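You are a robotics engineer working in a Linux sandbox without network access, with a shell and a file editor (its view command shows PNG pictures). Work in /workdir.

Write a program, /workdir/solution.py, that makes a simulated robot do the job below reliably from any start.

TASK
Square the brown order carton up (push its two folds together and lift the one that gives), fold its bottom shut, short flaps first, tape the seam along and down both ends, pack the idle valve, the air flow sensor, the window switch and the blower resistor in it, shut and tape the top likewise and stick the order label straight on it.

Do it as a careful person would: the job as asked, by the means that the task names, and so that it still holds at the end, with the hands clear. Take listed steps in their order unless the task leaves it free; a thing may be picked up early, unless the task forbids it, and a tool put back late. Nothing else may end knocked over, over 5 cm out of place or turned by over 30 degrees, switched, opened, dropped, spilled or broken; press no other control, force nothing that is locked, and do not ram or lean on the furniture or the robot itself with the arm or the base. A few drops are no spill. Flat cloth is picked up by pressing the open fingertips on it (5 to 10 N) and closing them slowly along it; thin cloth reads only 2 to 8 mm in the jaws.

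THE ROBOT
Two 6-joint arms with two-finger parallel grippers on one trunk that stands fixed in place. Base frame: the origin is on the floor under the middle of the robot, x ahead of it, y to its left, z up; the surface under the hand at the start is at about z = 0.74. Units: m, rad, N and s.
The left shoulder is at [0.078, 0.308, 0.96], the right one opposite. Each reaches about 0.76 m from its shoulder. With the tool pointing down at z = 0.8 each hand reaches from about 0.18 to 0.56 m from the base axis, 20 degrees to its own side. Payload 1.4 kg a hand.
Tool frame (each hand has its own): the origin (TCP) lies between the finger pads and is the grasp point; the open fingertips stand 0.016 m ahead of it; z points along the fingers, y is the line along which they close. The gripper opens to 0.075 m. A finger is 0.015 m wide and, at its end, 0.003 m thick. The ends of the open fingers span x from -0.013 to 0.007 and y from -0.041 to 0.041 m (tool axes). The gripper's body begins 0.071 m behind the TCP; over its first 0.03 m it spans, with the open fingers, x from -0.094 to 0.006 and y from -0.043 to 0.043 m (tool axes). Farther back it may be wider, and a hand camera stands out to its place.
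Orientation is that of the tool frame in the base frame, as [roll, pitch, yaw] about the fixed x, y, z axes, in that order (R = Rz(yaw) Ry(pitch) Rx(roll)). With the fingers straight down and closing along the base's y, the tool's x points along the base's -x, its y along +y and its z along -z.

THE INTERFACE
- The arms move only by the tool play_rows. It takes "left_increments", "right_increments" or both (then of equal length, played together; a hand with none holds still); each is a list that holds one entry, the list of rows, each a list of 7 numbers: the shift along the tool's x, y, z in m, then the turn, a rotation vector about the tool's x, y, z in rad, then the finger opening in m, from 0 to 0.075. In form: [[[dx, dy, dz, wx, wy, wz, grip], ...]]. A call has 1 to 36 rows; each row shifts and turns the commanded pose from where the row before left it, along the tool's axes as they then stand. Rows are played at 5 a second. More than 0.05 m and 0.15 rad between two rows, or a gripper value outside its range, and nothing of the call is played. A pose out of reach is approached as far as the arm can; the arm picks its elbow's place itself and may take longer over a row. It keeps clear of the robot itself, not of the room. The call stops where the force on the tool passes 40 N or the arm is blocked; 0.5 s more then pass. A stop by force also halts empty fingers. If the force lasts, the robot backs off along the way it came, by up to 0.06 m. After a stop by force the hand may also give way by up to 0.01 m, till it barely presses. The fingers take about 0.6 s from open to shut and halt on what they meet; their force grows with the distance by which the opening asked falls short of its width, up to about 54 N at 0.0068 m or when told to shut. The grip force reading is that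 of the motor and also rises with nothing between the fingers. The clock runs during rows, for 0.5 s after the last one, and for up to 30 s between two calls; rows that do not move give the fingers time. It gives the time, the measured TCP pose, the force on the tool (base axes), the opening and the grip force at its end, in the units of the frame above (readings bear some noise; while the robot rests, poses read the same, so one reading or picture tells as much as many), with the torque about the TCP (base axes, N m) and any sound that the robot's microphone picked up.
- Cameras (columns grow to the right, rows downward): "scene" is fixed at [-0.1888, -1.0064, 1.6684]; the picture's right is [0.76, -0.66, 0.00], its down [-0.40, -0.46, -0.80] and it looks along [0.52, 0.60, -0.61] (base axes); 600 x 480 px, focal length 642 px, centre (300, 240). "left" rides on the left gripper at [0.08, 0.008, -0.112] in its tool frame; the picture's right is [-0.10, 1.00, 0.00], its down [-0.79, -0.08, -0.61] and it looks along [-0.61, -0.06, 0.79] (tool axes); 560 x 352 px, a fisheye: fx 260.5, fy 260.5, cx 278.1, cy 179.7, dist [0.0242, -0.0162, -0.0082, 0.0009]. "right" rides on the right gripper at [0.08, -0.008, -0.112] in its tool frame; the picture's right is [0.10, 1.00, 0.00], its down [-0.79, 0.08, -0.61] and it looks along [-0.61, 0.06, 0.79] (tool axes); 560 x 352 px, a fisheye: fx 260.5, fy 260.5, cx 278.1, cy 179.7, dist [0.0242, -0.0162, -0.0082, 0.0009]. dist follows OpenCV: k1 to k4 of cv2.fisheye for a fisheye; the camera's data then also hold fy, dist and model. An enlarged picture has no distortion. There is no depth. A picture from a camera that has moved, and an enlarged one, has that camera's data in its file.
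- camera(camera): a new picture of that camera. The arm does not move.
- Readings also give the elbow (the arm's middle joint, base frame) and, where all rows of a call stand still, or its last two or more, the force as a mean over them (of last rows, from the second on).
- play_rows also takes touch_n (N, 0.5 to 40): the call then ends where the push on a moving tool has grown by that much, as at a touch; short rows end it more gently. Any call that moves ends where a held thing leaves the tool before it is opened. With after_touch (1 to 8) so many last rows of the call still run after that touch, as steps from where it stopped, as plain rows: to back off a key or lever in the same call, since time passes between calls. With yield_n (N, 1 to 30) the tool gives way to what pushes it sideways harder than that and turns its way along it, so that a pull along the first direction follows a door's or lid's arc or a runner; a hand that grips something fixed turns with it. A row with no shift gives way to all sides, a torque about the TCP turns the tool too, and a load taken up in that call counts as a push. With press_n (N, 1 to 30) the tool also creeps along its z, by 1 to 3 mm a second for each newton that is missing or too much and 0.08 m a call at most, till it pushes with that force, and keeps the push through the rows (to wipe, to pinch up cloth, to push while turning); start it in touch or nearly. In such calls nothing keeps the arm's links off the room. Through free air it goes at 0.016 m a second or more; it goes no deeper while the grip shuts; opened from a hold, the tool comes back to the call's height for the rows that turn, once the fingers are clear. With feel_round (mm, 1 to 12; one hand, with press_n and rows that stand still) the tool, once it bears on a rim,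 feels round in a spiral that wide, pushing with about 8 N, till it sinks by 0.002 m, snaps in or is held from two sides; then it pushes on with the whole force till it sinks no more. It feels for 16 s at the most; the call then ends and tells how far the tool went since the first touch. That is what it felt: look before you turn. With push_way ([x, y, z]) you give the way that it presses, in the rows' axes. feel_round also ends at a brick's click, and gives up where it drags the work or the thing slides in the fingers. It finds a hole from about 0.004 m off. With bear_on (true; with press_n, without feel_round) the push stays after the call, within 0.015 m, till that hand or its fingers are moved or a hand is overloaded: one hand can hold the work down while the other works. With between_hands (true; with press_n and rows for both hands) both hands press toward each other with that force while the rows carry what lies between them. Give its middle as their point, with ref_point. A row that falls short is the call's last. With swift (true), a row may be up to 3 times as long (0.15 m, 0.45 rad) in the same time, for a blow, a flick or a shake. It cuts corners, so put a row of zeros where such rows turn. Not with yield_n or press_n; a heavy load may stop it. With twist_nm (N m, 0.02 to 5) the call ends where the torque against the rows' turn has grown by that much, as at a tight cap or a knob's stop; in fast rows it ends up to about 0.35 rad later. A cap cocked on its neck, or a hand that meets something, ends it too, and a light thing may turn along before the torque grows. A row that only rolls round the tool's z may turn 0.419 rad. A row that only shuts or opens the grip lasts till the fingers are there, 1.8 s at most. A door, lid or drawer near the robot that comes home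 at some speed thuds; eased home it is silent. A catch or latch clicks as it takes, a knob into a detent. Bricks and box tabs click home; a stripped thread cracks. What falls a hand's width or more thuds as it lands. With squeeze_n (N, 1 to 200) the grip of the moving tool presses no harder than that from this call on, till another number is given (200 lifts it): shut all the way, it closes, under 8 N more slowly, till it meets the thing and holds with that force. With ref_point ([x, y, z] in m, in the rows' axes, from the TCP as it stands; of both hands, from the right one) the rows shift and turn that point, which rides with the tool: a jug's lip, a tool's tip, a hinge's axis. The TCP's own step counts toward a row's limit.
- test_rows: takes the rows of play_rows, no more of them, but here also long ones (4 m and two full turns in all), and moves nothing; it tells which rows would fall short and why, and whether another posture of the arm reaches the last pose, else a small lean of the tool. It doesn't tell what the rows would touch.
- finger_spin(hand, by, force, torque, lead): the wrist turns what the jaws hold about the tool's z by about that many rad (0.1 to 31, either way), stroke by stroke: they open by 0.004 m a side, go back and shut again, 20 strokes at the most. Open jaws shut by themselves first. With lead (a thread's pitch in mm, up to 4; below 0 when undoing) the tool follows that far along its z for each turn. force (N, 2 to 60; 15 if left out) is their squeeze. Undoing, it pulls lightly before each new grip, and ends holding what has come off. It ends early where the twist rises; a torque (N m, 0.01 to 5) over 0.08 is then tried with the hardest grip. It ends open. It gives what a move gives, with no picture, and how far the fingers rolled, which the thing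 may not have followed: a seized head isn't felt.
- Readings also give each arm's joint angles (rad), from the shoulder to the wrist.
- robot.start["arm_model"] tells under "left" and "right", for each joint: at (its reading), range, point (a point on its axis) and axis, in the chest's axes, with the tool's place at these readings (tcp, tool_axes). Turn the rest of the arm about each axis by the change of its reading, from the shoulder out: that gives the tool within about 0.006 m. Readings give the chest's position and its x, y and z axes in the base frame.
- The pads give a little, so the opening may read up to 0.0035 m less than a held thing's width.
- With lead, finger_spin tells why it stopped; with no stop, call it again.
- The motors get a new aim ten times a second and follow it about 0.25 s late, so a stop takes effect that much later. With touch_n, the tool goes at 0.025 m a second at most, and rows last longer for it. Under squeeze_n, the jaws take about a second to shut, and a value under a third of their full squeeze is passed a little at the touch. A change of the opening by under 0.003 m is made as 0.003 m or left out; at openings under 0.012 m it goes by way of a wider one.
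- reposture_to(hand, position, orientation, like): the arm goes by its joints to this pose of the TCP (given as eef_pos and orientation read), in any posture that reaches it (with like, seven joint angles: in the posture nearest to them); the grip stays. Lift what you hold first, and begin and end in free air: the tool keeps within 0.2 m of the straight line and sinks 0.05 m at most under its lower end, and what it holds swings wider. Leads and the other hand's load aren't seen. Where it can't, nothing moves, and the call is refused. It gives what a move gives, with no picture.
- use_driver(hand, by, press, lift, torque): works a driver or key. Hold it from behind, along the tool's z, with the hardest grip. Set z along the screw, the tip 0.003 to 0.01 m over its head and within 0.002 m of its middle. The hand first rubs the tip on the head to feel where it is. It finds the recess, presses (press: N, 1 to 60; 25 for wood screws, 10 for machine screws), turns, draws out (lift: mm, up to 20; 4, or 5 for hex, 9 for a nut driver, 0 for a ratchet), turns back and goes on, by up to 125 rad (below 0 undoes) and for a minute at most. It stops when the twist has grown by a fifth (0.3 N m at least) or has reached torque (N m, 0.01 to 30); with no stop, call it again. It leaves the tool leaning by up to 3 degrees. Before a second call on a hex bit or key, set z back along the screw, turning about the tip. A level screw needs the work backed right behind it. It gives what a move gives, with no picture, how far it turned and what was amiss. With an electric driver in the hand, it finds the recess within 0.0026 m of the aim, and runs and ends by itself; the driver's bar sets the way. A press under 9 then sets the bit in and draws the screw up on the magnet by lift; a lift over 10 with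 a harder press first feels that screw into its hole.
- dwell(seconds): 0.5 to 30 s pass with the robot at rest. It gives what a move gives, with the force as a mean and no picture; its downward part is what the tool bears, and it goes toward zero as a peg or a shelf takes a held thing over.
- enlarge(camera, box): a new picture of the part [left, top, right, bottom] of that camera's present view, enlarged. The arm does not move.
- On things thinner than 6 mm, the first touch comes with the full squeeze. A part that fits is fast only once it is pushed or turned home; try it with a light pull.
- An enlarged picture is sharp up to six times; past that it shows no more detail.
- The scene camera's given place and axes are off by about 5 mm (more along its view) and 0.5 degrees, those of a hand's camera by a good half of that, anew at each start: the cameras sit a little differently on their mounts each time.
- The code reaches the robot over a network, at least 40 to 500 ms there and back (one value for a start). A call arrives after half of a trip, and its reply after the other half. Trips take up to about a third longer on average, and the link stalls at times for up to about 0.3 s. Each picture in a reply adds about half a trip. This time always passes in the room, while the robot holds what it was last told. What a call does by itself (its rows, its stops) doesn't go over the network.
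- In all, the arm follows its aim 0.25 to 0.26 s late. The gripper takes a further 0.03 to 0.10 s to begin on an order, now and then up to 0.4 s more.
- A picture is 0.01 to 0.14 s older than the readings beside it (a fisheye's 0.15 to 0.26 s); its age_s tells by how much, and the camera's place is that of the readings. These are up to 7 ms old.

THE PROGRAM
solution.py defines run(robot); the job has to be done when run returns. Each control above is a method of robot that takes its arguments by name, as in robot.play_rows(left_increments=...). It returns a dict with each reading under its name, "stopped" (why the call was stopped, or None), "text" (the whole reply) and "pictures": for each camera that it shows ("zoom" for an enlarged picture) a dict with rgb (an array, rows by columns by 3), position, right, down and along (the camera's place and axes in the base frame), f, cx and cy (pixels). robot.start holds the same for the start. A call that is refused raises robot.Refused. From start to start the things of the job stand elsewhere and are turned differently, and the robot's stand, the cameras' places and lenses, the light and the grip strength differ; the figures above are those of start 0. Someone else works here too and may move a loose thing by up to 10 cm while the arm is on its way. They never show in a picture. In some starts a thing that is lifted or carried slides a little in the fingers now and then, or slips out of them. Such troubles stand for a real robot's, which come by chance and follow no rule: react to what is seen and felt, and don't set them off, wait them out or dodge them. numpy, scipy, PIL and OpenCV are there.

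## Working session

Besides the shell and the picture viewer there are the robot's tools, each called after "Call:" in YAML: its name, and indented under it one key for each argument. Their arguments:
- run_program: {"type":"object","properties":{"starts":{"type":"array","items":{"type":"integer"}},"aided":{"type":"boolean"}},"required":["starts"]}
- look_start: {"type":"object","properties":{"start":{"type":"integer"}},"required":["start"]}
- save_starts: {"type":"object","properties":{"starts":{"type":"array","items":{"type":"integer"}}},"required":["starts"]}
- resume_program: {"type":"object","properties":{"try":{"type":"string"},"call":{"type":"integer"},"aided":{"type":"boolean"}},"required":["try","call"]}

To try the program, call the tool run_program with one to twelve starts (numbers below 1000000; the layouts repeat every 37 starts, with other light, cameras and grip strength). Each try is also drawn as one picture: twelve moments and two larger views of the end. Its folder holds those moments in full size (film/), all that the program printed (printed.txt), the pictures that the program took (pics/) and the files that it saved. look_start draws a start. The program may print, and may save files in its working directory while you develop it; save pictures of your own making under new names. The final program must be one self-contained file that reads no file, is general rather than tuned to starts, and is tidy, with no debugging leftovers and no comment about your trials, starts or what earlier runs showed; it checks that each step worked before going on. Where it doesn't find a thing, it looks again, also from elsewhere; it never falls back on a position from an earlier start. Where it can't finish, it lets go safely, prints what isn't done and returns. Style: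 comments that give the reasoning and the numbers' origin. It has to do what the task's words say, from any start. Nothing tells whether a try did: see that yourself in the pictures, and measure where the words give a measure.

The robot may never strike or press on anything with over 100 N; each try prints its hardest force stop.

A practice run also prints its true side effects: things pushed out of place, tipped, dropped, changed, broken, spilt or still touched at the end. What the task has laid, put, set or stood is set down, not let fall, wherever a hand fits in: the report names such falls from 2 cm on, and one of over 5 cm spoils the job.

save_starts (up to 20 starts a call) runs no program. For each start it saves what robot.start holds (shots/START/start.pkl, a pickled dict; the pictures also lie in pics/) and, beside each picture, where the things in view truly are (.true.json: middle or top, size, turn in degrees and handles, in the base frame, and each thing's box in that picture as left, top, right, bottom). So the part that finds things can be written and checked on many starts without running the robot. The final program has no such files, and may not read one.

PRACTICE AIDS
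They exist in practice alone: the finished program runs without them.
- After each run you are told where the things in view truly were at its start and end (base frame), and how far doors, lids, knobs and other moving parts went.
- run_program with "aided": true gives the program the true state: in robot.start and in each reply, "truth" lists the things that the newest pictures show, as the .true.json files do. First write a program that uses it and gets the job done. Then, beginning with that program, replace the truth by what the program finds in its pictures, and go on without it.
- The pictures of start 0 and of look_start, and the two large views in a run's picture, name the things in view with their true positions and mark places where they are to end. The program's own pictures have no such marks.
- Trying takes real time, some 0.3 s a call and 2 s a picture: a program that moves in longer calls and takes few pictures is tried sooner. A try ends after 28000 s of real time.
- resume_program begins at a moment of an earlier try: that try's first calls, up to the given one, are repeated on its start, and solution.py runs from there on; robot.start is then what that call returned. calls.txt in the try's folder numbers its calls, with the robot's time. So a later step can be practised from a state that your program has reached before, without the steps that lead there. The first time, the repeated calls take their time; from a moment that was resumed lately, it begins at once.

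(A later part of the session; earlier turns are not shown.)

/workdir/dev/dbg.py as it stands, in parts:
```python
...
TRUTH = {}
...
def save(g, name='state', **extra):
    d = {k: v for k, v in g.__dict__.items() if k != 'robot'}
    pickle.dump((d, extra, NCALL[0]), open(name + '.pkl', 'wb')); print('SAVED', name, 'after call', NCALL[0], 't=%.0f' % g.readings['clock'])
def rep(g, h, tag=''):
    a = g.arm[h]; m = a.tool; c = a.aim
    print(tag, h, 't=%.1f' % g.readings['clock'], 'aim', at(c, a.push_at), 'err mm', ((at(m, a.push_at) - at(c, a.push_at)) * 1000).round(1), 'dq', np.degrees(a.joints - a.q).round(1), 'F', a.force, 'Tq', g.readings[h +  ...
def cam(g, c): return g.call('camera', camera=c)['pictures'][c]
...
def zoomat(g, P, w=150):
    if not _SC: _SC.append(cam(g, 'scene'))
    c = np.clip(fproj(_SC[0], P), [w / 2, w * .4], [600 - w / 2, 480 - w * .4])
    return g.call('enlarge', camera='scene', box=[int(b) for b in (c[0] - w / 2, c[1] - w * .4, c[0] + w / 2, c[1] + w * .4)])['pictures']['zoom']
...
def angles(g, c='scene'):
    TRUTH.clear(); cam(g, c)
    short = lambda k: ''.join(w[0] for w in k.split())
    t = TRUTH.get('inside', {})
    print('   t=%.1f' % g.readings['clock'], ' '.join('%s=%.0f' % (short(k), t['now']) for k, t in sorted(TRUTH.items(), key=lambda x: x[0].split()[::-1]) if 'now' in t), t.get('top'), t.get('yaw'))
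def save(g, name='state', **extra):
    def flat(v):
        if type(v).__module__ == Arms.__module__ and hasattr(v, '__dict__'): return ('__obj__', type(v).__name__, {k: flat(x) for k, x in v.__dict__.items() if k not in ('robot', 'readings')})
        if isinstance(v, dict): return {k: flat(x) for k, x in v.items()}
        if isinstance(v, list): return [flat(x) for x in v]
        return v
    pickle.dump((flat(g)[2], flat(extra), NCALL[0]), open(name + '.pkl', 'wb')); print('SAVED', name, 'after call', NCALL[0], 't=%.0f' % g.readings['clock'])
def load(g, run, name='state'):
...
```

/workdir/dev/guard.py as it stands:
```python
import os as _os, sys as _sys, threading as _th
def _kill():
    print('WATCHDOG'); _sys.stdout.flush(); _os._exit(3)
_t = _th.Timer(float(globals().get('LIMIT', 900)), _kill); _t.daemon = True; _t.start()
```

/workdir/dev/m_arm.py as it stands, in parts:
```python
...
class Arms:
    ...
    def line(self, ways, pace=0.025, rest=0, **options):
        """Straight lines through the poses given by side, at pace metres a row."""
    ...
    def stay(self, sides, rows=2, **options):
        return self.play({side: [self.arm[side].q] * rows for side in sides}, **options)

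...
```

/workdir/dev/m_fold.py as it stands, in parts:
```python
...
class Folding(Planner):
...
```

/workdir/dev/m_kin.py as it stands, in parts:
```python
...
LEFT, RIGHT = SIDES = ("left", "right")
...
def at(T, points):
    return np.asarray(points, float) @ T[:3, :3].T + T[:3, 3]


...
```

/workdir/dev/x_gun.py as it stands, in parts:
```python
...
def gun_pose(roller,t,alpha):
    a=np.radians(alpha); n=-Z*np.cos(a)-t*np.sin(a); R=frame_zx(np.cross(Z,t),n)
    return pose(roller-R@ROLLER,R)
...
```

```bash
cd /workdir && cat dev/m_body.py dev/m_plan.py dev/m_carton.py dev/m_fold.py
```

```text
# ------------------------------------------------------------------ what may collide
# The arm and hand are a set of balls, everything else is boxes.

# One finger: x, distance outward from its pad, z and radius. It is a triangular
# plate, straight along its +x edge and thickening towards the palm.
FINGER = np.array([[0.000, 0.000, 0.010, 0.006], [-0.008, 0.001, -0.006, 0.009], [-0.003, 0.006, -0.026, 0.010],
                   [-0.031, 0.006, -0.026, 0.011], [-0.008, 0.012, -0.053, 0.016], [-0.045, 0.012, -0.053, 0.018],
                   [-0.078, 0.010, -0.063, 0.016]])
# Palm, motor, camera stalk and camera: x, y, z and radius.
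PALM = np.array([[-0.044, 0, -0.092, 0.049], [-0.044, 0, -0.135, 0.036], [0.010, 0, -0.138, 0.014],
                 [0.048, 0, -0.132, 0.014], [0.088, 0, -0.125, 0.028]])


def hand_balls(opening):
    fingers = [(FINGER + [0, opening / 2, 0, 0]) * [1, sign, 1, 1] for sign in (1, -1)]
    return np.vstack([np.stack(fingers, 1).reshape(-1, 4), PALM])


def body_balls(side, q, opening, load=np.zeros((0, 4))):
    """Centres (... x n x 3) and radii of the balls of hand, load and arm; the two fingertips come first."""
    T, points, axes = skeleton(side, q)
    riding = np.vstack([hand_balls(opening), load])
    shoulder, elbow, cuff, wrist = (points[..., k, :] for k in range(1, 5))
    # The forearm is cranked: it leaves the elbow 0.06 m off the joint.
    chord = unit(cuff - elbow)
    crank = cuff - 0.245 * (np.cos(FORE_BEND) * chord + np.sin(FORE_BEND) * cross(axes[..., 1, :], chord))
    links = [(wrist, 0.04), (wrist + 0.062 * axes[..., 4, :], 0.044), (cuff, 0.048), (elbow, 0.06)]
    links += [(cuff + t * (crank - cuff), 0.042) for t in (0.2, 0.4, 0.6, 0.8, 1.0)]
    links += [(shoulder + t * (elbow - shoulder), 0.048) for t in (0.0, 0.25, 0.5, 0.75)]
    centres = np.concatenate([riding[:, :3] @ np.swapaxes(T[..., :3, :3], -1, -2) + T[..., None, :3, 3],
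                              np.stack([centre for centre, _ in links], -2)], -2)
    return centres, np.concatenate([riding[:, 3], [radius for _, radius in links]])


class Box:
    """A box, given by a frame and its lowest and highest corner in that frame."""

    def __init__(self, frame, low, high):
        self.frame = frame @ pose((np.asarray(low) + high) / 2)
        self.half = (np.asarray(high) - low) / 2

    def distance(self, points):
        """Below 0 inside."""
        beyond = np.abs((points - self.frame[:3, 3]) @ self.frame[:3, :3]) - self.half
        return length(np.maximum(beyond, 0)) + np.minimum(beyond.max(-1), 0)

    def corners(self):
        return at(self.frame, np.array([[x, y, z] for x in (-1, 1) for y in (-1, 1) for z in (-1, 1)]) * self.half)


# The beam that carries both arms, and the mast behind them, as the scene camera shows them.
TRUNK = [Box(pose(), (-0.1, -0.44, 0.77), (0.17, 0.44, 0.85)), Box(pose(), (-0.1, -0.06, 0), (0.02, 0.06, 1.7))]

# ------------------------------------------------------------------ choosing poses and ways

def grid(*values):
    return np.stack(np.meshgrid(*values, indexing="ij"), -1).reshape(-1, len(values)).astype(float)


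def attitudes(side, point, leans=range(-30, 81, 10), swings=range(-45, 46, 15), rolls=range(-105, 106, 15)):
    """Tool orientations near a point: leaning away from the shoulder, swung to the side and rolled (degrees)."""
    lean, swing, roll = grid(leans, swings, rolls).T
    q = np.stack([heading(point - FOOT[side]) + 0 * lean, 0 * lean, 0 * lean, 180 - lean, swing, roll], -1)
    return forward(side, np.radians(q))[:, :3, :3]


def other(side):
    return LEFT if side == RIGHT else RIGHT


class Planner(Arms):
    """Arms that know what stands round them."""

    def __init__(self, robot):
        super().__init__(robot)
        self.table = 0.74
        self.solids = {"trunk": TRUNK}

    def boxes(self, *without):
        return [box for name, boxes in self.solids.items() if name not in without for box in boxes]

    def gaps(self, side, q, boxes, opening=None, alone=False):
        """The centre of each ball of the arm and how clear it is of the table, the boxes and the other arm."""
        arm, mate = self.arm[side], self.arm[other(side)]
        centres, radii = body_balls(side, q, arm.grip if opening is None else opening, arm.load)
        free = centres[..., 2] - self.table
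        for box in boxes:
            free = np.minimum(free, box.distance(centres))
        if not alone:
            balls, sizes = body_balls(mate.side, mate.q, mate.grip, mate.load)
            free = np.minimum(free, (cdist(centres.reshape(-1, 3), balls) - sizes).min(-1).reshape(free.shape))
        return centres, free - radii

    def strain(self, side, poses, boxes, touching=2, **how):
        """Joint angles, and a cost that passes 1 as a joint nears its limit or a ball, but the first few, a box."""
        q, room = inverse(side, poses)
        cost = (np.maximum(0.2 - room, 0) / 0.12) ** 2 + 100 * (room < 0)
        near = room > -0.1
        free = self.gaps(side, q[near], boxes, **how)[1][:, touching:]
        cost[near] += ((np.maximum(0.025 - free, 0) / 0.018) ** 3).max(-1)
        return q, cost

    def choose(self, side, steps, boxes=None, liking=None, **how):
        """One pose from each step's options, so that the whole way is easy, clear and smooth. Gives its worst cost too."""
        total = before = None
        trail = []
        for k, options in enumerate(steps):
            q, cost = self.strain(side, options, boxes[k] if boxes else self.boxes(), **how)
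            cost = cost + (liking[k] if liking else 0)
            keep = np.argsort(cost)[:400]
            q, cost = q[keep], cost[keep]
            onward = np.zeros((len(q), 1)) if k == 0 else total + 3 * cdist(q, before, "sqeuclidean")
            trail.append((options[keep], cost, onward.argmin(1)))
            total, before = cost + onward.min(1), q
        way, worst, index = [], 0, total.argmin()
        for options, cost, came_from in trail[::-1]:
            way, worst, index = [options[index]] + way, max(worst, cost[index]), came_from[index]
        return way, worst

    def route(self, side, goal, opening):
        """A clear joint path: the shortest way through a cloud of postures, checked link by link."""
        arm, boxes = self.arm[side], self.boxes()
        ends = np.array([arm.q, goal])
        opening = max(opening, arm.grip)
        end_centres, end_free = self.gaps(side, ends, boxes, opening)

        def link(a, b, step):
            return np.linspace(a, b, 2 + int(np.abs((b - a) * SWEEP).max() / step))

        def clear(a, b, margin):
            # The ends may lie close to something, so the margin opens like a funnel from them.
            centres, free = self.gaps(side, link(a, b, 0.008), boxes, opening)
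            funnel = (end_free[:, None] + 0.2 * length(centres - end_centres[:, None])).min(0)
            return (free > np.minimum(margin, funnel - 0.004)).all()

        random = np.random.default_rng(0)
        tools = forward(side, ends)[random.integers(2, size=150)]
        away = random.uniform((-0.1, -0.1, 0), (0.06, 0.1, 0.25), (150, 3)) - 0.05 * tools[:, :3, 2]
        backed, room = inverse(side, pose(away * random.uniform(0.2, 1, (150, 1))) @ tools)
        loose = ends[0] + random.uniform(size=(150, 1)) * (goal - ends[0]) + random.normal(0, 0.35, (150, 6))
        cloud = np.vstack([backed[room > 0.03], np.clip(loose, LOW + 0.1, HIGH - 0.1)])
        for margin in (0.03, 0.015, 0.005):
            nodes = np.array([*ends, *(q for q in cloud if clear(q, q, margin))]) if not clear(*ends, margin) else ends
            lengths = cdist(nodes * SWEEP, nodes * SWEEP) + 0.02
            for _ in range(300):
                before = dijkstra(lengths, indices=0, return_predecessors=True)[1]
                if before[1] < 0:
                    break
                chain = [1]
                while chain[0]:
                    chain.insert(0, before[chain[0]])
                links = list(zip(chain, chain[1:]))
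                blocked = [pair for pair in links if not clear(*nodes[list(pair)], margin)]
                if not blocked:
                    return [q for pair in links for q in [*link(*nodes[list(pair)], 0.03)[1:], nodes[pair[1]]]]
                for pair in blocked:
                    lengths[pair] = 0
        raise Failed("the %s arm finds no clear way" % side)

    def go(self, side, T, opening=None):
        """Through free air to a pose."""
        opening = self.arm[side].grip if opening is None else opening
        goal, room = inverse(side, T)
        if room < -0.05:
            raise Failed("the %s arm cannot reach" % side)
        for _ in range(3):
            path = self.route(side, np.clip(goal, LOW, HIGH), opening)
            if not self.play({side: path}, push={side: np.zeros(3)}, grip={side: opening}):
                return
        raise Failed("the %s arm is blocked on its way" % side)

# ------------------------------------------------------------------ the carton
# Sizes between the creases, as measured on the carton.

LONG, SHORT, WALL, FLAP, CARD = 0.24, 0.17, 0.101, 0.085, 0.004
NEAR, FAR = ENDS = ("near", "far")
INWARD = {NEAR: 0, RIGHT: 90, FAR: 180, LEFT: 270}


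class Carton:
    """The standing carton. Its frame lies amid the upper creases, x along the seam, z up."""

    def __init__(self, frame, height):
        self.frame, self.height = frame, height
        self.folded = dict.fromkeys(INWARD, 0.0)

    def crease(self, edge):
        """A frame on a flap's crease, x inward. The short flaps are creased one thickness lower."""
        offset = (-LONG / 2, 0, -CARD) if edge in ENDS else (-SHORT / 2, 0, 0)
        return self.frame @ pose(R=rot(Z, INWARD[edge])) @ pose(offset)

    def flap(self, edge, angle=None):
        """That frame turned with the flap, which runs along its z."""
        return self.crease(edge) @ pose(R=rot(Y, self.folded[edge] if angle is None else angle))

    def boxes(self, **angles):
        boxes = []
        for edge in INWARD:
            half = np.array([CARD, SHORT if edge in ENDS else LONG, 0]) / 2
            boxes.append(Box(self.crease(edge), -half - self.height * Z, half))
            boxes.append(Box(self.flap(edge, angles.get(edge)), -half, half + FLAP * Z))
        return boxes

# ------------------------------------------------------------------ folding the flaps
# A crease resists with 0.25 to 0.5 N m, far more than the light carton's friction on
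# the table can answer. So no flap is pushed from the side: it is twisted in the jaws,
# or pressed from straight above.

BITE = 0.025                                  # how far the fingers reach over a flap's edge
# The four long edges of the shut fingers: where each begins at the tip, and the way it runs.
RIDGE_START = np.array([[x, y, 0.016] for x in (0.007, -0.008) for y in (0.003, -0.003)])
RIDGE_WAY = np.array([[x, y, -1] for x in (0, -1) for y in (0.36, -0.36)])


def astride(holds, carton, edge, angle, lean, reach, finger=0.0):
    """Tool poses with the jaws across a flap. holds: place along the crease, tilt along it and which way round.
    The point that lies finger metres outward of the jaws' middle comes onto the flap, reach from the crease."""
    spot, tilt, turned = holds.T
    tilt = np.radians(tilt)[:, None]
    R = carton.flap(edge, lean)[:3, :3] @ frame_zy(np.sin(tilt) * Y - np.cos(tilt) * Z, turned[:, None] * X)
    point = at(carton.flap(edge, angle), spot[:, None] * Y + reach * Z)
    return held_at(point + finger * carton.flap(edge, lean)[:3, 0], R)


class Folding(Planner):

    def easiest(self, side, holds, steps):
        """The hold that makes all steps easiest. Each step lists its variants: poses, opening, boxes, dislike."""
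        costs = [np.array([self.strain(side, poses, boxes, opening=opening)[1] + dislike
                           for poses, opening, boxes, dislike in step]) for step in steps]
        best = np.argmin(sum(cost.min(0) for cost in costs) + 10 * np.abs(holds[:, 0]) + np.abs(holds[:, 1]) / 100)
        chosen = [step[cost[:, best].argmin()] for step, cost in zip(steps, costs)]
        return [(poses[best], opening) for poses, opening, _, _ in chosen]

    def stroke_flap(self, side, edge):
        """Lay the shut fingers flat on a flap's edge and stroke it over. With their underside within 25 degrees
        of level, friction holds both on the edge and on the table."""
        carton = self.carton
        inward, along, _, middle = carton.crease(edge)[:3].T
        backward = inward if edge == FAR else -inward             # from the fingertips to the wrist
        R = attitudes(side, middle, range(15, 86, 5), range(-60, 61, 10), range(-100, 101, 10))
        R = R[-R[:, :, 2] @ backward > 0.8 * np.abs(R[:, :, 2] @ along)]
        ridges = RIDGE_WAY @ np.swapaxes(R, 1, 2)
        slopes = np.degrees(np.arctan2(ridges[..., 2], ridges @ backward))
        slope, lowest = slopes.min(1), (np.arange(len(R)), slopes.argmin(1))
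        tips, ridges = (RIDGE_START @ np.swapaxes(R, 1, 2))[lowest], ridges[lowest]
        bearing = tips + BITE * ridges / length(cross(ridges, along))[:, None]
        angles, steps, liking = (0, 15, 30, 50, 70, 88) + (106, 120) * (edge in ENDS), [], []
        for angle in angles:
            point, under = at(carton.flap(edge, angle), FLAP * Z), bearing
            if edge != FAR:
                fit = (slope > max(angle - 88, -10)) & (slope < np.interp(angle, (0, 30, 90, 125), (6, 20, 25, 45)))
            elif angle < 70:
                fit = (slope > 5) & (slope < 25)
            else:
                point, under = at(carton.flap(edge, angle), (FLAP - BITE) * Z), tips
                fit = slope > 20
            spots = np.repeat(np.linspace(-1, 1, 3) * (0.02 if edge in ENDS else 0.035), fit.sum())
            steps.append(pose(point + spots[:, None] * along - np.tile(under[fit], (3, 1)), np.tile(R[fit], (3, 1, 1))))
            liking.append(10 * np.abs(spots))
        boxes = self.boxes("carton") + carton.boxes(**{edge: 180})
        way, _ = self.choose(side, steps, [boxes] * len(steps), liking, opening=0)
        note(self, side, [(T, 0) for T in way], boxes)
        self.go(side, pose(0.03 * Z) @ way[0], 0)
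        # The weight that tips a short flap over, measured; a long crease takes more by its length.
        strength = 1 if edge in ENDS else LONG / SHORT
        for angle, T in zip(angles, way):
            push = np.interp(angle, (0, 15, 50), (0.5, 1.2, 0)) * inward - np.interp(angle, (0, 15, 30, 70, 110), (3.5, 6.5, 7.5, 5, 3)) * Z
            self.line({side: T}, pace=0.008, push={side: strength * push})
            trace(self, side, angle)
        self.line({side: way[-2:2:-1] + [pose(0.035 * Z) @ way[3]]}, pace=0.015, push={side: 0 * Z})

    def squeeze_crease(self, edge, until, seconds):
        """A short flap springs back by 50 to 75 degrees and would jam the long ones.
        Press it down with one finger and shut the jaws on it and its wall, so that it stays level."""
        carton = self.carton
        holds = grid(np.linspace(-0.05, 0.05, 11), range(-20, 21, 5), (1, -1))
        boxes = self.boxes("carton") + carton.boxes(**{edge: 180})
        gap = 0.009 + 0.035 * np.tan(np.radians(180 - until))
        first = min(carton.folded[edge], 80)
        stations = [(32, 0.088, OPEN), (first, 0.05, OPEN), (90, 0.05, OPEN), (120, 0.056, OPEN), (until + 6, 0.033, gap)]
        steps = [[(astride(holds, carton, edge, angle, lean, reach, -opening / 2), opening, boxes, lean ** 2 / 900)
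                  for lean in range(-30, 41, 5)] for angle, reach, opening in stations]
        way = self.easiest(RIGHT, holds, steps)
        note(self, RIGHT, way, boxes)
        way = [T for T, _ in way]
        self.go(RIGHT, way[0], OPEN)
        self.line({RIGHT: way[1:4]}, pace=0.008, push={RIGHT: -3.5 * Z})
        self.line({RIGHT: way[4]}, pace=0.002, grip={RIGHT: (OPEN, gap)}, squeeze_n=12)
        self.wait(seconds)
        trace(self, RIGHT, until)
        self.line({RIGHT: way[3]}, pace=0.004, grip={RIGHT: (gap, OPEN)})
        self.line({RIGHT: way[2::-1]}, pace=0.012, push={RIGHT: 0 * Z})
```

```bash
cd /workdir && cat dev/dbg.py dev/x_gun.py dev/x_fold.py dev/mk.sh dev/last.sh
```

```text
import pickle, time
np.set_printoptions(precision=4, suppress=True, linewidth=200)
TRUTH = {}
_call0 = Arms.call
NCALL = [0]
def _take(r):
    for t in r.get('truth', []): TRUTH[t['name'].replace('brown order carton ', '')] = t
def _call(self, control, **a):
    r = _call0(self, control, **a); NCALL[0] += 1
    _take(r)
    if control in ('play_rows', 'dwell'):
        for l in r['text'].split('\n'):
            if l.strip() and not l.startswith(('clock', 'left_', 'right_', 'chest', 'left joints', 'right joints', 'truth')): print('   >> [%d]' % NCALL[0], l[:200])
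    return r
Arms.call = _call
_init0 = Arms.__init__
def _init(self, robot):
    _take(robot.start)
    if 'left_eef_pos' not in robot.start: robot.start.update(robot.dwell(seconds=.5)); NCALL[0] += 1
    _init0(self, robot)
Arms.__init__ = _init
def save(g, name='state', **extra):
    d = {k: v for k, v in g.__dict__.items() if k != 'robot'}
    pickle.dump((d, extra, NCALL[0]), open(name + '.pkl', 'wb')); print('SAVED', name, 'after call', NCALL[0], 't=%.0f' % g.readings['clock'])
def rep(g, h, tag=''):
    a = g.arm[h]; m = a.tool; c = a.aim
    print(tag, h, 't=%.1f' % g.readings['clock'], 'aim', at(c, a.push_at), 'err mm', ((at(m, a.push_at) - at(c, a.push_at)) * 1000).round(1), 'dq', np.degrees(a.joints - a.q).round(1), 'F', a.force, 'Tq', g.readings[h + '_wrist_torque'], 'gap', a.gap, g.readings[h + '_finger_force'])
def cam(g, c): return g.call('camera', camera=c)['pictures'][c]
def fproj(p, P):
    d = np.asarray(P) - p['position']; x, y, z = d @ p['right'], d @ p['down'], d @ p['along']
    if p.get('model') != 'fisheye': return np.stack([x / z * p['f'] + p['cx'], y / z * p['f'] + p['cy']], -1)
    r = np.hypot(x, y) + 1e-12; t = np.arctan2(r, z); k = p['dist']
    t = t * (1 + k[0] * t**2 + k[1] * t**4 + k[2] * t**6 + k[3] * t**8)
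    return np.stack([x / r * t * p['f'] + p['cx'], y / r * t * p['fy'] + p['cy']], -1)
_SC = []
def zoomat(g, P, w=150):
    if not _SC: _SC.append(cam(g, 'scene'))
    c = np.clip(fproj(_SC[0], P), [w / 2, w * .4], [600 - w / 2, 480 - w * .4])
    return g.call('enlarge', camera='scene', box=[int(b) for b in (c[0] - w / 2, c[1] - w * .4, c[0] + w / 2, c[1] + w * .4)])['pictures']['zoom']
def hzoom(g, h, P, w=200):
    c = np.clip(fproj(cam(g, h), P), [w / 2, w * .4], [560 - w / 2, 352 - w * .4])
    return g.call('enlarge', camera=h, box=[int(b) for b in (c[0] - w / 2, c[1] - w * .4, c[0] + w / 2, c[1] + w * .4)])['pictures']['zoom']
def angles(g, c='scene'):
    TRUTH.clear(); cam(g, c)
    short = lambda k: ''.join(w[0] for w in k.split())
    t = TRUTH.get('inside', {})
    print('   t=%.1f' % g.readings['clock'], ' '.join('%s=%.0f' % (short(k), t['now']) for k, t in sorted(TRUTH.items(), key=lambda x: x[0].split()[::-1]) if 'now' in t), t.get('top'), t.get('yaw'))
def save(g, name='state', **extra):
    def flat(v):
        if type(v).__module__ == Arms.__module__ and hasattr(v, '__dict__'): return ('__obj__', type(v).__name__, {k: flat(x) for k, x in v.__dict__.items() if k not in ('robot', 'readings')})
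        if isinstance(v, dict): return {k: flat(x) for k, x in v.items()}
        if isinstance(v, list): return [flat(x) for x in v]
        return v
    pickle.dump((flat(g)[2], flat(extra), NCALL[0]), open(name + '.pkl', 'wb')); print('SAVED', name, 'after call', NCALL[0], 't=%.0f' % g.readings['clock'])
def load(g, run, name='state'):
    def back(v):
        if isinstance(v, tuple) and len(v) == 3 and isinstance(v[0], str) and v[0] == '__obj__':
            o = object.__new__(globals()[v[1]]); o.__dict__.update(back(v[2])); return o
        if isinstance(v, dict): return {k: back(x) for k, x in v.items()}
        if isinstance(v, list): return [back(x) for x in v]
        return v
    d, extra, n = pickle.load(open('/workdir/runs/%s/%s.pkl' % (run, name), 'rb'))
    g.__dict__.update(back(d)); NCALL[0] += n
    for a in g.arm.values(): a.readings = g.readings
    return back(extra)
def box_true(g,guess=None):
    """box frame from the truth of whatever is in view: origin mid walls, x along, z bottom->top"""
    TRUTH.clear()
    for c in ('scene','left','right'): cam(g,c)
    short = lambda k: ''.join(w[0] for w in k.split())
    print('   t=%.1f' % g.readings['clock'], ' '.join('%s=%.0f' % (short(k), t['now']) for k, t in sorted(TRUTH.items(), key=lambda x: x[0].split()[::-1]) if 'now' in t))
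    return box_of(TRUTH)
def box_of(TRUTH):
    M={'left wall':None}
    A=[];B=[]
    for w,(x,y,h) in {'front':(0,.085,.0505),'back':(0,-.085,.0505),'left':(-.12,0,.0465),'right':(.12,0,.0465)}.items():
        if w+' wall' in TRUTH: A.append([x,y,0]);B.append(TRUTH[w+' wall']['centre'])
        for e,s in (('bottom',-1),('top',1)):
            k='%s %s flap'%(w,e)
            if k in TRUTH: A.append([x,y,s*h]);B.append(TRUTH[k]['pivot'])
    A=np.array(A,float);B=np.array(B)
    if len(A)<3: return None
    R=Rotation.align_vectors(B-B.mean(0),A-A.mean(0))[0].as_matrix();T=pose(B.mean(0)-R@A.mean(0),R)
    print('      box',T[:3,3],'x',T[:3,0].round(2),'yaw %.1f'%heading(T[:3,0]),'z',T[:3,2].round(2),'n',len(A),'res %.1f'%(1000*length(at(T,A)-B).max()))
    return T
ROLLER=np.array([.141,-.050,0])
def gun_pose(roller,t,alpha):
    a=np.radians(alpha); n=-Z*np.cos(a)-t*np.sin(a); R=frame_zx(np.cross(Z,t),n)
    return pose(roller-R@ROLLER,R)
def grasp_T(beta,x=-.05,z=-.003):
    b=np.radians(beta); return pose([x,-.0175,z],frame_zy([np.cos(b),0,-np.sin(b)],Y))
GUNB=np.array([[.141,-.05,s*.013,.0125] for s in (1,-1)]+[[.036,.0085,0,.058],[.11,-.035,0,.03],[-.04,-.0175,0,.016],[-.075,-.0175,0,.016],[-.11,-.0175,0,.016],[-.14,-.0175,0,.016]])
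def hold_pose(g,side,ss,psis,lams,opening=OPEN):
    C=g.carton; s,p,l=grid(ss,psis,lams).T; p=np.radians(p); l=np.radians(l)
    h=np.stack([np.cos(p),np.sin(p),0*p],-1); R=frame_zy(h*np.sin(l)[:,None]-Z*np.cos(l)[:,None],cross(Z,h))
    T=C.frame@held_at(s[:,None]*X+.005*Z,R); up=pose(.08*Z)
    c=sum(g.strain(side,u@T,g.boxes('carton')+C.boxes(left=90,right=90),touching=4,opening=opening)[1] for u in (up,pose()))+np.abs(p); return T[c.argmin()]
def carton_from(B,e,height):
    x=unit(B[:3,0]*[1,1,0]); x=x*np.sign(x@e)
    return Carton(pose(B[:3,3]+WALL/2*Z,frame_zx(Z,x)),height)
def show(side,way,w,tag=''):
    print(tag,'worst %.2f'%w,[tuple(int(v) for v in np.degrees([np.pi-q[1:4].sum(),q[4],q[5]]).round()) for q in inverse(side,np.array(way))[0]],file=sys.stderr if DRY else sys.stdout)
import sys
DRY='dry' in sys.argv[0]
def pinches(spots,depth=.03):
    s,g,f=grid(spots,range(-60,61,10),(1,-1)).T; g=np.radians(g)
    R=frame_zy(np.sin(g)[:,None]*Y-np.cos(g)[:,None]*Z,f[:,None]*X)
    return held_at(s[:,None]*Y+(FLAP-depth)*Z,R),s
def slope(R,inw):
    E=np.array([[0,.36,-1],[0,-.36,-1],[-1,.36,-1],[-1,-.36,-1]])@np.swapaxes(R,-1,-2)
    return np.degrees(np.arctan2(E[...,2],E@inw)).min(-1)
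def why(g,side,way,boxes,opening=None):
    out=[]
    for k,T in enumerate(way):
        q,room=inverse(side,T); c,r=body_balls(side,q,g.arm[side].grip if opening is None else opening,g.arm[side].load)
        bx=boxes[k] if isinstance(boxes[0],list) else boxes
        D=np.array([b.distance(c)-r for b in bx]+[g.gaps(side,q,[],opening)[1]])[:,2:]; i,j=np.unravel_index(D.argmin(),D.shape)
        out.append('room %.2f box%d ball%d %.0f'%(room,i,j+2,1000*D.min()))
    print(' | '.join(out),file=sys.stderr if DRY else sys.stdout)
EDGES=np.array([[0,.36,-1],[0,-.36,-1],[-1,.36,-1],[-1,-.36,-1]]); CORN=np.array([[.007,.003,.016],[.007,-.003,.016],[-.008,.003,.016],[-.008,-.003,.016]])
def under(R,way,over):
    E=EDGES@np.swapaxes(R,-1,-2); sl=np.degrees(np.arctan2(E[...,2],E@way)); k=sl.argmin(-1); i=np.arange(len(R))
    return sl[i,k],CORN[k]+EDGES[k]*(over/np.hypot(E[i,k,2],E[i,k]@way))[:,None]
def spread(T,axis,offs=(-.04,-.02,0,.02,.04)):
    return np.concatenate([pose(o*axis)@T for o in offs]),np.repeat(np.square(offs)*100,len(T))
def put(p,R,inT): return pose(p-(R@inT[...,None])[...,0],R)
def note(g,side,way,boxes):
    show(side,[T for T,_ in way],0,[round(float(o),3) for _,o in way])
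    if DRY: why(g,side,[T for T,_ in way],boxes,way[-1][1])
def trace(g,side,tag):
    if TRACE:
        a=g.arm[side]; print('  ',tag,'err',((at(a.tool,a.push_at)-at(a.aim,a.push_at))*1000).round(),end=''); angles(g)
TRACE=True
def refind(g,**fold):
    C=g.carton; B=box_true(g,C.frame@pose(-WALL/2*Z)); N=carton_from(B,C.frame[:3,0],C.height); N.folded=dict(C.folded,**fold)
    if not DRY:
        for e in INWARD:
            for t in TRUTH.values():
                if 'flap' in t['name'] and length(N.crease(e)[:3,3]-t['pivot'])<.04: N.folded[e]=t['now']
    g.carton=N; g.solids['carton']=N.boxes()
#!/bin/bash
# usage: mk.sh mod1 mod2 ... (stdin = experiment)
cd /workdir; (for m in "$@"; do cat dev/$m.py; echo; done; cat; cat dev/guard.py) > solution.py; python3 -m py_compile solution.py
#!/bin/bash
# last.sh [pattern] [cols] [scale] [tailN] : montage of the newest run's pictures
cd /workdir; d=${D:-$(ls -d runs/* | sort -V | tail -1)}; python3 dev/mont.py ${O:-tmp/a.png} ${2:-3} ${3:-1} $(ls $d/pics/*.png | sort -V | grep -v /000_ | grep -E "${1:-.}" | tail -${4:-12}); echo $d
```

Call:
resume_program:
  try: "023_start12"
  call: 129
  aided: true

```text
start 12: the program ran to its end; ended at 320 s after 112 calls; force stops 0; side effects: wj carton back bottom is still touched; wj carton front bottom is still touched; wj tape gun is still touched; picture: runs/037_start12/film.png
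truly, at the start (base frame, m): idle valve middle [0.483, 0.214, 0.759], turned 80.0 degrees; brown order carton inside top [0.418, 0.004, 0.829], turned -80.0 degrees; air flow sensor middle [0.234, 0.353, 0.754], turned 81.0 degrees; window switch middle [0.346, 0.389, 0.756], turned 45.0 degrees; blower resistor middle [0.275, 0.27, 0.756], turned 174.0 degrees; order label middle [0.566, 0.279, 0.816], turned -80.0 degrees; brown order carton front bottom flap middle [0.37, -0.005, 0.743], turned to 0.0 degrees (shut 90.0, open 0.0); brown order carton left bottom flap middle [0.367, 0.03, 0.749], turned to 0.0 degrees (shut 90.0, open 0.0); brown order carton back bottom flap middle [0.4, -0.172, 0.752], turned to 0.0 degrees (shut 90.0, open 0.0); brown order carton left wall middle [0.456, 0.046, 0.749], turned to 2.0 degrees (shut 90.0, open 0.0); brown order carton right bottom flap middle [0.41, -0.206, 0.746], turned to -0.0 degrees (shut 90.0, open 0.0); brown order carton back wall middle [0.492, -0.155, 0.752], turned to 178.0 degrees (shut 90.0, open 0.0); brown order carton right wall middle [0.498, -0.19, 0.746], turned to 2.0 degrees (shut 90.0, open 0.0); brown order carton left top flap middle [0.544, 0.062, 0.749], turned to 0.0 degrees (shut 90.0, open 0.0); brown order carton front top flap middle [0.554, 0.028, 0.743], turned to 0.0 degrees (shut 90.0, open 0.0); label feeder middle [0.592, 0.284, 0.778], turned -80.0 degrees
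truly, at the end (base frame, m): brown order carton middle [0.388, -0.054, 0.877], turned -177.0 degrees; idle valve middle [0.483, 0.223, 0.759], turned 93.0 degrees; brown order carton inside top [0.393, -0.141, 0.922], turned -177.0 degrees; air flow sensor middle [0.234, 0.353, 0.754], turned 81.0 degrees; window switch middle [0.346, 0.389, 0.756], turned 45.0 degrees; blower resistor middle [0.275, 0.27, 0.756], turned 174.0 degrees; order label middle [0.566, 0.28, 0.816], turned -80.0 degrees; brown order carton right bottom flap middle [0.312, -0.147, 0.924], turned to 90.0 degrees (shut 90.0, open 0.0); red tape gun middle [0.547, -0.133, 1.009], turned 1.0 degrees; brown order carton right wall middle [0.269, -0.148, 0.877], turned to 88.5 degrees (shut 90.0, open 0.0); brown order carton front bottom flap middle [0.39, -0.098, 0.928], turned to 89.7 degrees (shut 90.0, open 0.0); brown order carton back bottom flap middle [0.391, -0.185, 0.928], turned to 90.3 degrees (shut 90.0, open 0.0); brown order carton left bottom flap middle [0.469, -0.136, 0.924], turned to 90.0 degrees (shut 90.0, open 0.0); brown order carton back wall middle [0.393, -0.228, 0.877], turned to 91.5 degrees (shut 90.0, open 0.0); brown order carton right top flap middle [0.269, -0.148, 0.787], turned to -0.0 degrees (shut 90.0, open 0.0); brown order carton left wall middle [0.512, -0.135, 0.877], turned to 88.5 degrees (shut 90.0, open 0.0)
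truly, parts that move: brown order carton front bottom flap turns from 90 (shut) to 0 (open) degrees: 0 at the start, -1.4 to 90.3 on the way, 89.7 at the end; brown order carton left bottom flap turns from 90 (shut) to 0 (open) degrees: 0 at the start, -1.1 to 154.6 on the way, 90 at the end; brown order carton back bottom flap turns from 90 (shut) to 0 (open) degrees: 0 at the start, 0 to 90.3 on the way, 90.3 at the end; brown order carton left wall turns from 90 (shut) to 0 (open) degrees: 2 at the start, 2 to 94.1 on the way, 88.5 at the end; brown order carton right bottom flap turns from 90 (shut) to 0 (open) degrees: -0 at the start, -0 to 151 on the way, 90 at the end; brown order carton back wall turns from 90 (shut) to 0 (open) degrees: 178 at the start, 85.9 to 178 on the way, 91.5 at the end; brown order carton right wall turns from 90 (shut) to 0 (open) degrees: 2 at the start, 2 to 94.1 on the way, 88.5 at the end; brown order carton left top flap turns from 90 (shut) to 0 (open) degrees: 0 at the start, 0 to 1.2 on the way, 1.2 at the end
, -73)]
   t=246.2 bbf=2 fbf=-0 lbf=89 rbf=86 btf=2 ltf=1 bw=89 lw=91 rw=91
      box [ 0.4015 -0.1479  0.8772] x [-1.   -0.05 -0.  ] yaw -177.2 z [ 0. -0. -1.] n 9 res 2.7
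SAVED short after call 191 t=246
[0.0, 0.0, 0.0, 0.0, 0.0, 0.0] worst 0.00 [(21, 77, -97), (23, 72, -94), (22, 68, -95), (21, 64, -96), (16, 62, -101), (12, 61, -99)]
   t=261.4 bbf=45 fbf=-0 lbf=89 rbf=86 btf=2 ftf=0 ltf=1 rtf=-0 bw=88 lw=92 rw=92
      box [ 0.4037 -0.1575  0.8774] x [-1.   -0.05 -0.  ] yaw -177.0 z [-0.  0. -1.] n 11 res 2.8
[0.0, 0.0, 0.0, 0.0, 0.0, 0.0] worst 0.00 [(64, -19, -65), (64, -17, -66), (64, -15, -67), (65, -13, -68), (65, -12, -69), (60, -12, -69)]
   t=280.9 bbf=45 fbf=51 lbf=89 rbf=88 btf=0 ftf=2 ltf=1 rtf=-0 bw=92 lw=88 rw=88
      box [ 0.3904 -0.1415  0.8774] x [-1.   -0.05  0.  ] yaw -177.4 z [-0.  0. -1.] n 11 res 3.0
SAVED long after call 215 t=284
 worst 0.00 [(20, 0, -1)]
 right t=289.8 aim [ 0.4753 -0.1375  0.9329] err mm [-7.6  2.2  0.5] dq [ 0.3 -0.1 -0.2  1.6  0.7  0.2] F [ 3.2  1.7 10.2] Tq [-0.09, 0.05, -0.04] gap 0.0745 0.0
   t=289.8 bbf=86 fbf=86 lbf=90 rbf=90 btf=1 ftf=1 ltf=1 bw=92 lw=88 rw=88
      box [ 0.3905 -0.1417  0.8773] x [-1.   -0.05 -0.  ] yaw -177.3 z [ 0.  0. -1.] n 10 res 2.4
 worst 0.00 [(46, 22, -20)]
room 1.15 box5 ball3 9
 left t=296.4 aim [ 0.3106 -0.1454  0.9328] err mm [ -2.8 -12.3   7.4] dq [-0.5 -0.1 -0.2 -2.2 -0.7 -1.7] F [ 0.4  0.1 14.6] Tq [-0.3, 0.21, -0.08] gap 0.0749 0.1
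   t=297.4 bbf=90 fbf=90 lbf=90 rbf=90 ftf=2 rtf=-0 bw=92 lw=88 rw=88
      box [ 0.3903 -0.1414  0.8772] x [-1.   -0.05 -0.  ] yaw -177.3 z [ 0.  0. -1.] n 9 res 3.1
SAVED held after call 227 t=297
 right t=308.7 aim [ 0.5205 -0.4508  0.7531] err mm [ 0.9 -0.  -0.5] dq [ 0.1  0.   0.2 -0.5 -0.3  0.2] F [ 3.3 -2.7 -0.2] Tq [0.09, -0.05, 0.07] gap 0.0218 57.8
[20, 15, 20, 30, 30, 50, 80] worst 13.63 [(16, 61, 85), (11, 61, 85), (15, 61, 85), (25, 61, 84), (23, 62, 81), (14, 71, 50), (-85, -21, -83)]
room 0.48 box0 ball36 62 | room 0.37 box0 ball36 62 | room 0.30 box0 ball36 62 | room 0.46 box0 ball36 62 | room 0.45 box2 ball21 -1 | room 0.12 box2 ball21 -50 | room 0.00 box0 ball28 -15
 right t=320.1 aim [ 0.5502 -0.1339  0.8677] err mm [-2.2 -1.1 -3.8] dq [-0.2  0.   0.8 -0.3  0.1  0.2] F [ 8.8 -1.8 -3.2] Tq [-0.11, 0.17, -0.03] gap 0.0218 58.0
   t=320.1 bbf=90 fbf=90 lbf=90 rbf=90 ftf=2 rtf=-0 bw=92 lw=88 rw=88
      box [ 0.3903 -0.1414  0.8772] x [-1.   -0.05 -0.  ] yaw -177.3 z [ 0.  0. -1.] n 9 res 3.1
SAVED gun after call 241 t=320
```

```bash
cd /workdir && head -60 runs/037_start12/printed.txt | cut -c1-200; tail -5 runs/037_start12/calls.txt | cut -c1-150
```

```text
 worst 0.00 [(14, 27, -62), (25, -18, 33)]
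   t=161.3 bbf=0 fbf=-0 lbf=-0 rbf=0 ftf=1 ltf=1 rtf=-0 bw=91 lw=89 rw=89
      box [ 0.415  -0.1418  0.8774] x [-1.   -0.01 -0.  ] yaw -179.4 z [ 0.  0. -1.] n 10 res 2.4
[0.0, 0.0, 0.0, 0.0, 0.0, 0.0, 0.0, 0.0] worst 0.00 [(64, -47, 59), (66, -42, 56), (63, -37, 54), (59, -33, 52), (54, -32, 51), (50, -31, 51), (44, -31, 51), (39, -32, 52)]
   t=180.4 bbf=0 fbf=-0 lbf=-0 rbf=62 btf=0 ftf=2 ltf=1 rtf=-0 bw=91 lw=89 rw=89
      box [ 0.4085 -0.137   0.8774] x [-1.   -0.01  0.  ] yaw -179.3 z [-0.  0. -1.] n 11 res 2.1
[0.075, 0.075, 0.075, 0.075, 0.022] worst 0.00 [(7, 13, -62), (7, 13, -61), (7, 13, -62), (7, 13, -62), (3, 16, -62)]
   t=202.0 bbf=0 fbf=-0 lbf=-0 rbf=86 btf=0 ftf=1 ltf=1 rtf=-0 bw=92 lw=88 rw=88
      box [ 0.3968 -0.1372  0.8774] x [-1.    0.02  0.  ] yaw 178.9 z [ 0.  0. -1.] n 11 res 3.4
[0.0, 0.0, 0.0, 0.0, 0.0, 0.0, 0.0, 0.0] worst 0.00 [(60, -11, 40), (60, -12, 41), (60, -13, 42), (54, -14, 43), (44, -13, 34), (39, -13, 34), (34, -13, 34), (29, -12, 34)]
   0 err [-2. -0. -1.]   t=210.8 bbf=0 fbf=-0 lbf=-1 rbf=86 btf=0 ftf=2 ltf=1 bw=92 lw=88 [0.404, -0.137, 0.924] 180.0
   15 err [-1.  0.  1.]   t=212.1 bbf=0 fbf=-0 lbf=9 rbf=86 ftf=2 ltf=1 bw=92 lw=88 rw=88 [0.401, -0.136, 0.922] 180.0
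   30 err [1. 0. 4.]   t=213.4 bbf=0 fbf=-0 lbf=22 rbf=86 ftf=2 ltf=1 bw=92 lw=88 rw=88 [0.401, -0.136, 0.922] 180.0
   50 err [-1.  1.  8.]   t=214.8 bbf=0 fbf=-0 lbf=47 rbf=86 ftf=2 ltf=1 bw=92 lw=88 rw=88 [0.403, -0.136, 0.923] 180.0
   70 err [-4.  8. -7.]   t=217.3 bbf=0 fbf=-0 lbf=75 rbf=86 ftf=0 ltf=1 bw=92 lw=88 rw=88 [0.4, -0.138, 0.922] 180.0
   88 err [-4.  7. -4.]   t=218.6 bbf=0 fbf=-0 lbf=90 rbf=86 ftf=0 ltf=1 bw=92 lw=88 rw=88 [0.4, -0.138, 0.922] 180.0
   106 err [-3.  5. -3.]   t=219.8 bbf=0 fbf=-0 lbf=105 rbf=86 btf=1 ftf=1 ltf=1 bw=92 lw=88 [0.4, -0.138, 0.922] 180.0
   120 err [-4.  5. -4.]   t=221.1 bbf=0 fbf=-0 lbf=119 rbf=86 btf=1 ftf=1 ltf=1 bw=92 lw=88 [0.4, -0.138, 0.922] 180.0
   t=224.6 bbf=0 fbf=-0 lbf=61 rbf=86 ftf=1 ltf=1 bw=92 lw=88 rw=88
      box [ 0.3967 -0.1392  0.8773] x [-1.    0.02 -0.  ] yaw 178.7 z [ 0.  0. -1.] n 9 res 2.6
[0.075, 0.075, 0.075, 0.075, 0.022] worst 0.00 [(19, 9, -72), (9, 13, -72), (9, 13, -72), (4, 14, -73), (9, 13, -73)]
   t=246.2 bbf=2 fbf=-0 lbf=89 rbf=86 btf=2 ltf=1 bw=89 lw=91 rw=91
      box [ 0.4015 -0.1479  0.8772] x [-1.   -0.05 -0.  ] yaw -177.2 z [ 0. -0. -1.] n 9 res 2.7
SAVED short after call 191 t=246
[0.0, 0.0, 0.0, 0.0, 0.0, 0.0] worst 0.00 [(21, 77, -97), (23, 72, -94), (22, 68, -95), (21, 64, -96), (16, 62, -101), (12, 61, -99)]
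   t=261.4 bbf=45 fbf=-0 lbf=89 rbf=86 btf=2 ftf=0 ltf=1 rtf=-0 bw=88 lw=92 rw=92
      box [ 0.4037 -0.1575  0.8774] x [-1.   -0.05 -0.  ] yaw -177.0 z [-0.  0. -1.] n 11 res 2.8
[0.0, 0.0, 0.0, 0.0, 0.0, 0.0] worst 0.00 [(64, -19, -65), (64, -17, -66), (64, -15, -67), (65, -13, -68), (65, -12, -69), (60, -12, -69)]
   t=280.9 bbf=45 fbf=51 lbf=89 rbf=88 btf=0 ftf=2 ltf=1 rtf=-0 bw=92 lw=88 rw=88
      box [ 0.3904 -0.1415  0.8774] x [-1.   -0.05  0.  ] yaw -177.4 z [-0.  0. -1.] n 11 res 3.0
SAVED long after call 215 t=284
 worst 0.00 [(20, 0, -1)]
 right t=289.8 aim [ 0.4753 -0.1375  0.9329] err mm [-7.6  2.2  0.5] dq [ 0.3 -0.1 -0.2  1.6  0.7  0.2] F [ 3.2  1.7 10.2] Tq [-0.09, 0.05, -0.04] gap 0.0745 0.0
   t=289.8 bbf=86 fbf=86 lbf=90 rbf=90 btf=1 ftf=1 ltf=1 bw=92 lw=88 rw=88
      box [ 0.3905 -0.1417  0.8773] x [-1.   -0.05 -0.  ] yaw -177.3 z [ 0.  0. -1.] n 10 res 2.4
 worst 0.00 [(46, 22, -20)]
room 1.15 box5 ball3 9
 left t=296.4 aim [ 0.3106 -0.1454  0.9328] err mm [ -2.8 -12.3   7.4] dq [-0.5 -0.1 -0.2 -2.2 -0.7 -1.7] F [ 0.4  0.1 14.6] Tq [-0.3, 0.21, -0.08] gap 0.0749 0.1
   t=297.4 bbf=90 fbf=90 lbf=90 rbf=90 ftf=2 rtf=-0 bw=92 lw=88 rw=88
      box [ 0.3903 -0.1414  0.8772] x [-1.   -0.05 -0.  ] yaw -177.3 z [ 0.  0. -1.] n 9 res 3.1
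SAVED held after call 227 t=297
 right t=308.7 aim [ 0.5205 -0.4508  0.7531] err mm [ 0.9 -0.  -0.5] dq [ 0.1  0.   0.2 -0.5 -0.3  0.2] F [ 3.3 -2.7 -0.2] Tq [0.09, -0.05, 0.07] gap 0.0218 57.8
[20, 15, 20, 30, 30, 50, 80] worst 13.63 [(16, 61, 85), (11, 61, 85), (15, 61, 85), (25, 61, 84), (23, 62, 81), (14, 71, 50), (-85, -21, -83)]
room 0.48 box0 ball36 62 | room 0.37 box0 ball36 62 | room 0.30 box0 ball36 62 | room 0.46 box0 ball36 62 | room 0.45 box2 ball21 -1 | room 0.12 box2 ball21 -50 | room 0.00 box0 ball28 -15
 right t=320.1 aim [ 0.5502 -0.1339  0.8677] err mm [-2.2 -1.1 -3.8] dq [-0.2  0.   0.8 -0.3  0.1  0.2] F [ 8.8 -1.8 -3.2] Tq [-0.11, 0.17, -0.03] gap 0.0218 58.0
   t=320.1 bbf=90 fbf=90 lbf=90 rbf=90 ftf=2 rtf=-0 bw=92 lw=88 rw=88
      box [ 0.3903 -0.1414  0.8772] x [-1.   -0.05 -0.  ] yaw -177.3 z [ 0.  0. -1.] n 9 res 3.1
SAVED gun after call 241 t=320
237 319.1 s play_rows
238 320.1 s play_rows
239 320.1 s camera
240 320.2 s camera
241 320.3 s camera
```

View /workdir/runs/037_start12/film.png

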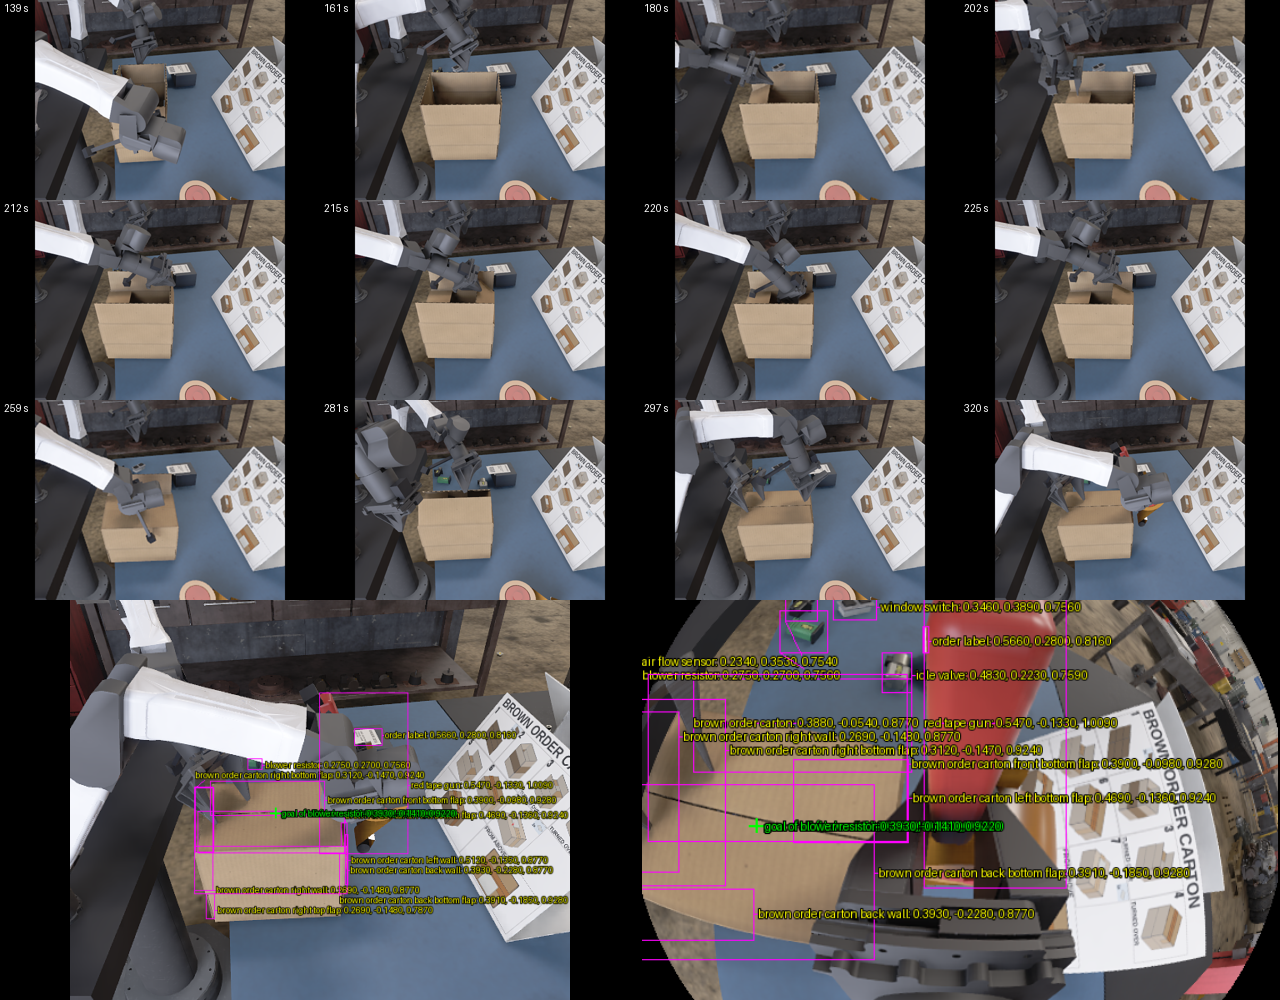

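```bash
cd /workdir && cat > tmp/run.py <<'E'
def run(robot):
    g=Folding(robot); e=load(g,'037_start12','gun'); R=g.arm['right']; L=g.arm['left']; H=e['H']
    C=g.carton; ev=C.frame[:3,0]
    P=lambda x,z,a: gun_pose(at(C.frame,(x,0,z)),-ev,a)@H
    def look(x,z):
        rep(g,RIGHT); angles(g); zoomat(g,at(C.frame,(x,0,z)),130); print({k:(v.get('centre'),v.get('size')) for k,v in TRUTH.items() if 'tape' in k})
    look(.13,-.03)
    g.line({RIGHT:P(.136,-.06,20)},pace=.005); g.stay([RIGHT],6,push={RIGHT:-5*ev}); look(.13,-.03)
    g.line({RIGHT:P(.136,-.03,20)},pace=.005); look(.13,-.03)
    g.line({RIGHT:P(.136,0,20)},pace=.005); look(.13,-.03)
    g.line({RIGHT:[P(.131,.011,22),P(.12,.0165,25)]},pace=.003,push={RIGHT:-7*Z}); look(.13,-.03)
    g.line({RIGHT:P(.07,.0165,30)},pace=.005); look(.11,-.02)
    g.line({RIGHT:P(.03,.0165,30)},pace=.005); look(.10,-.02); cam(g,'left'); cam(g,'right'); save(g,'mid',H=H)
E
dev/mk.sh m_kin m_arm m_body m_plan m_carton m_fold dbg x_gun x_fold < tmp/run.py
```

```text
(no output)
```

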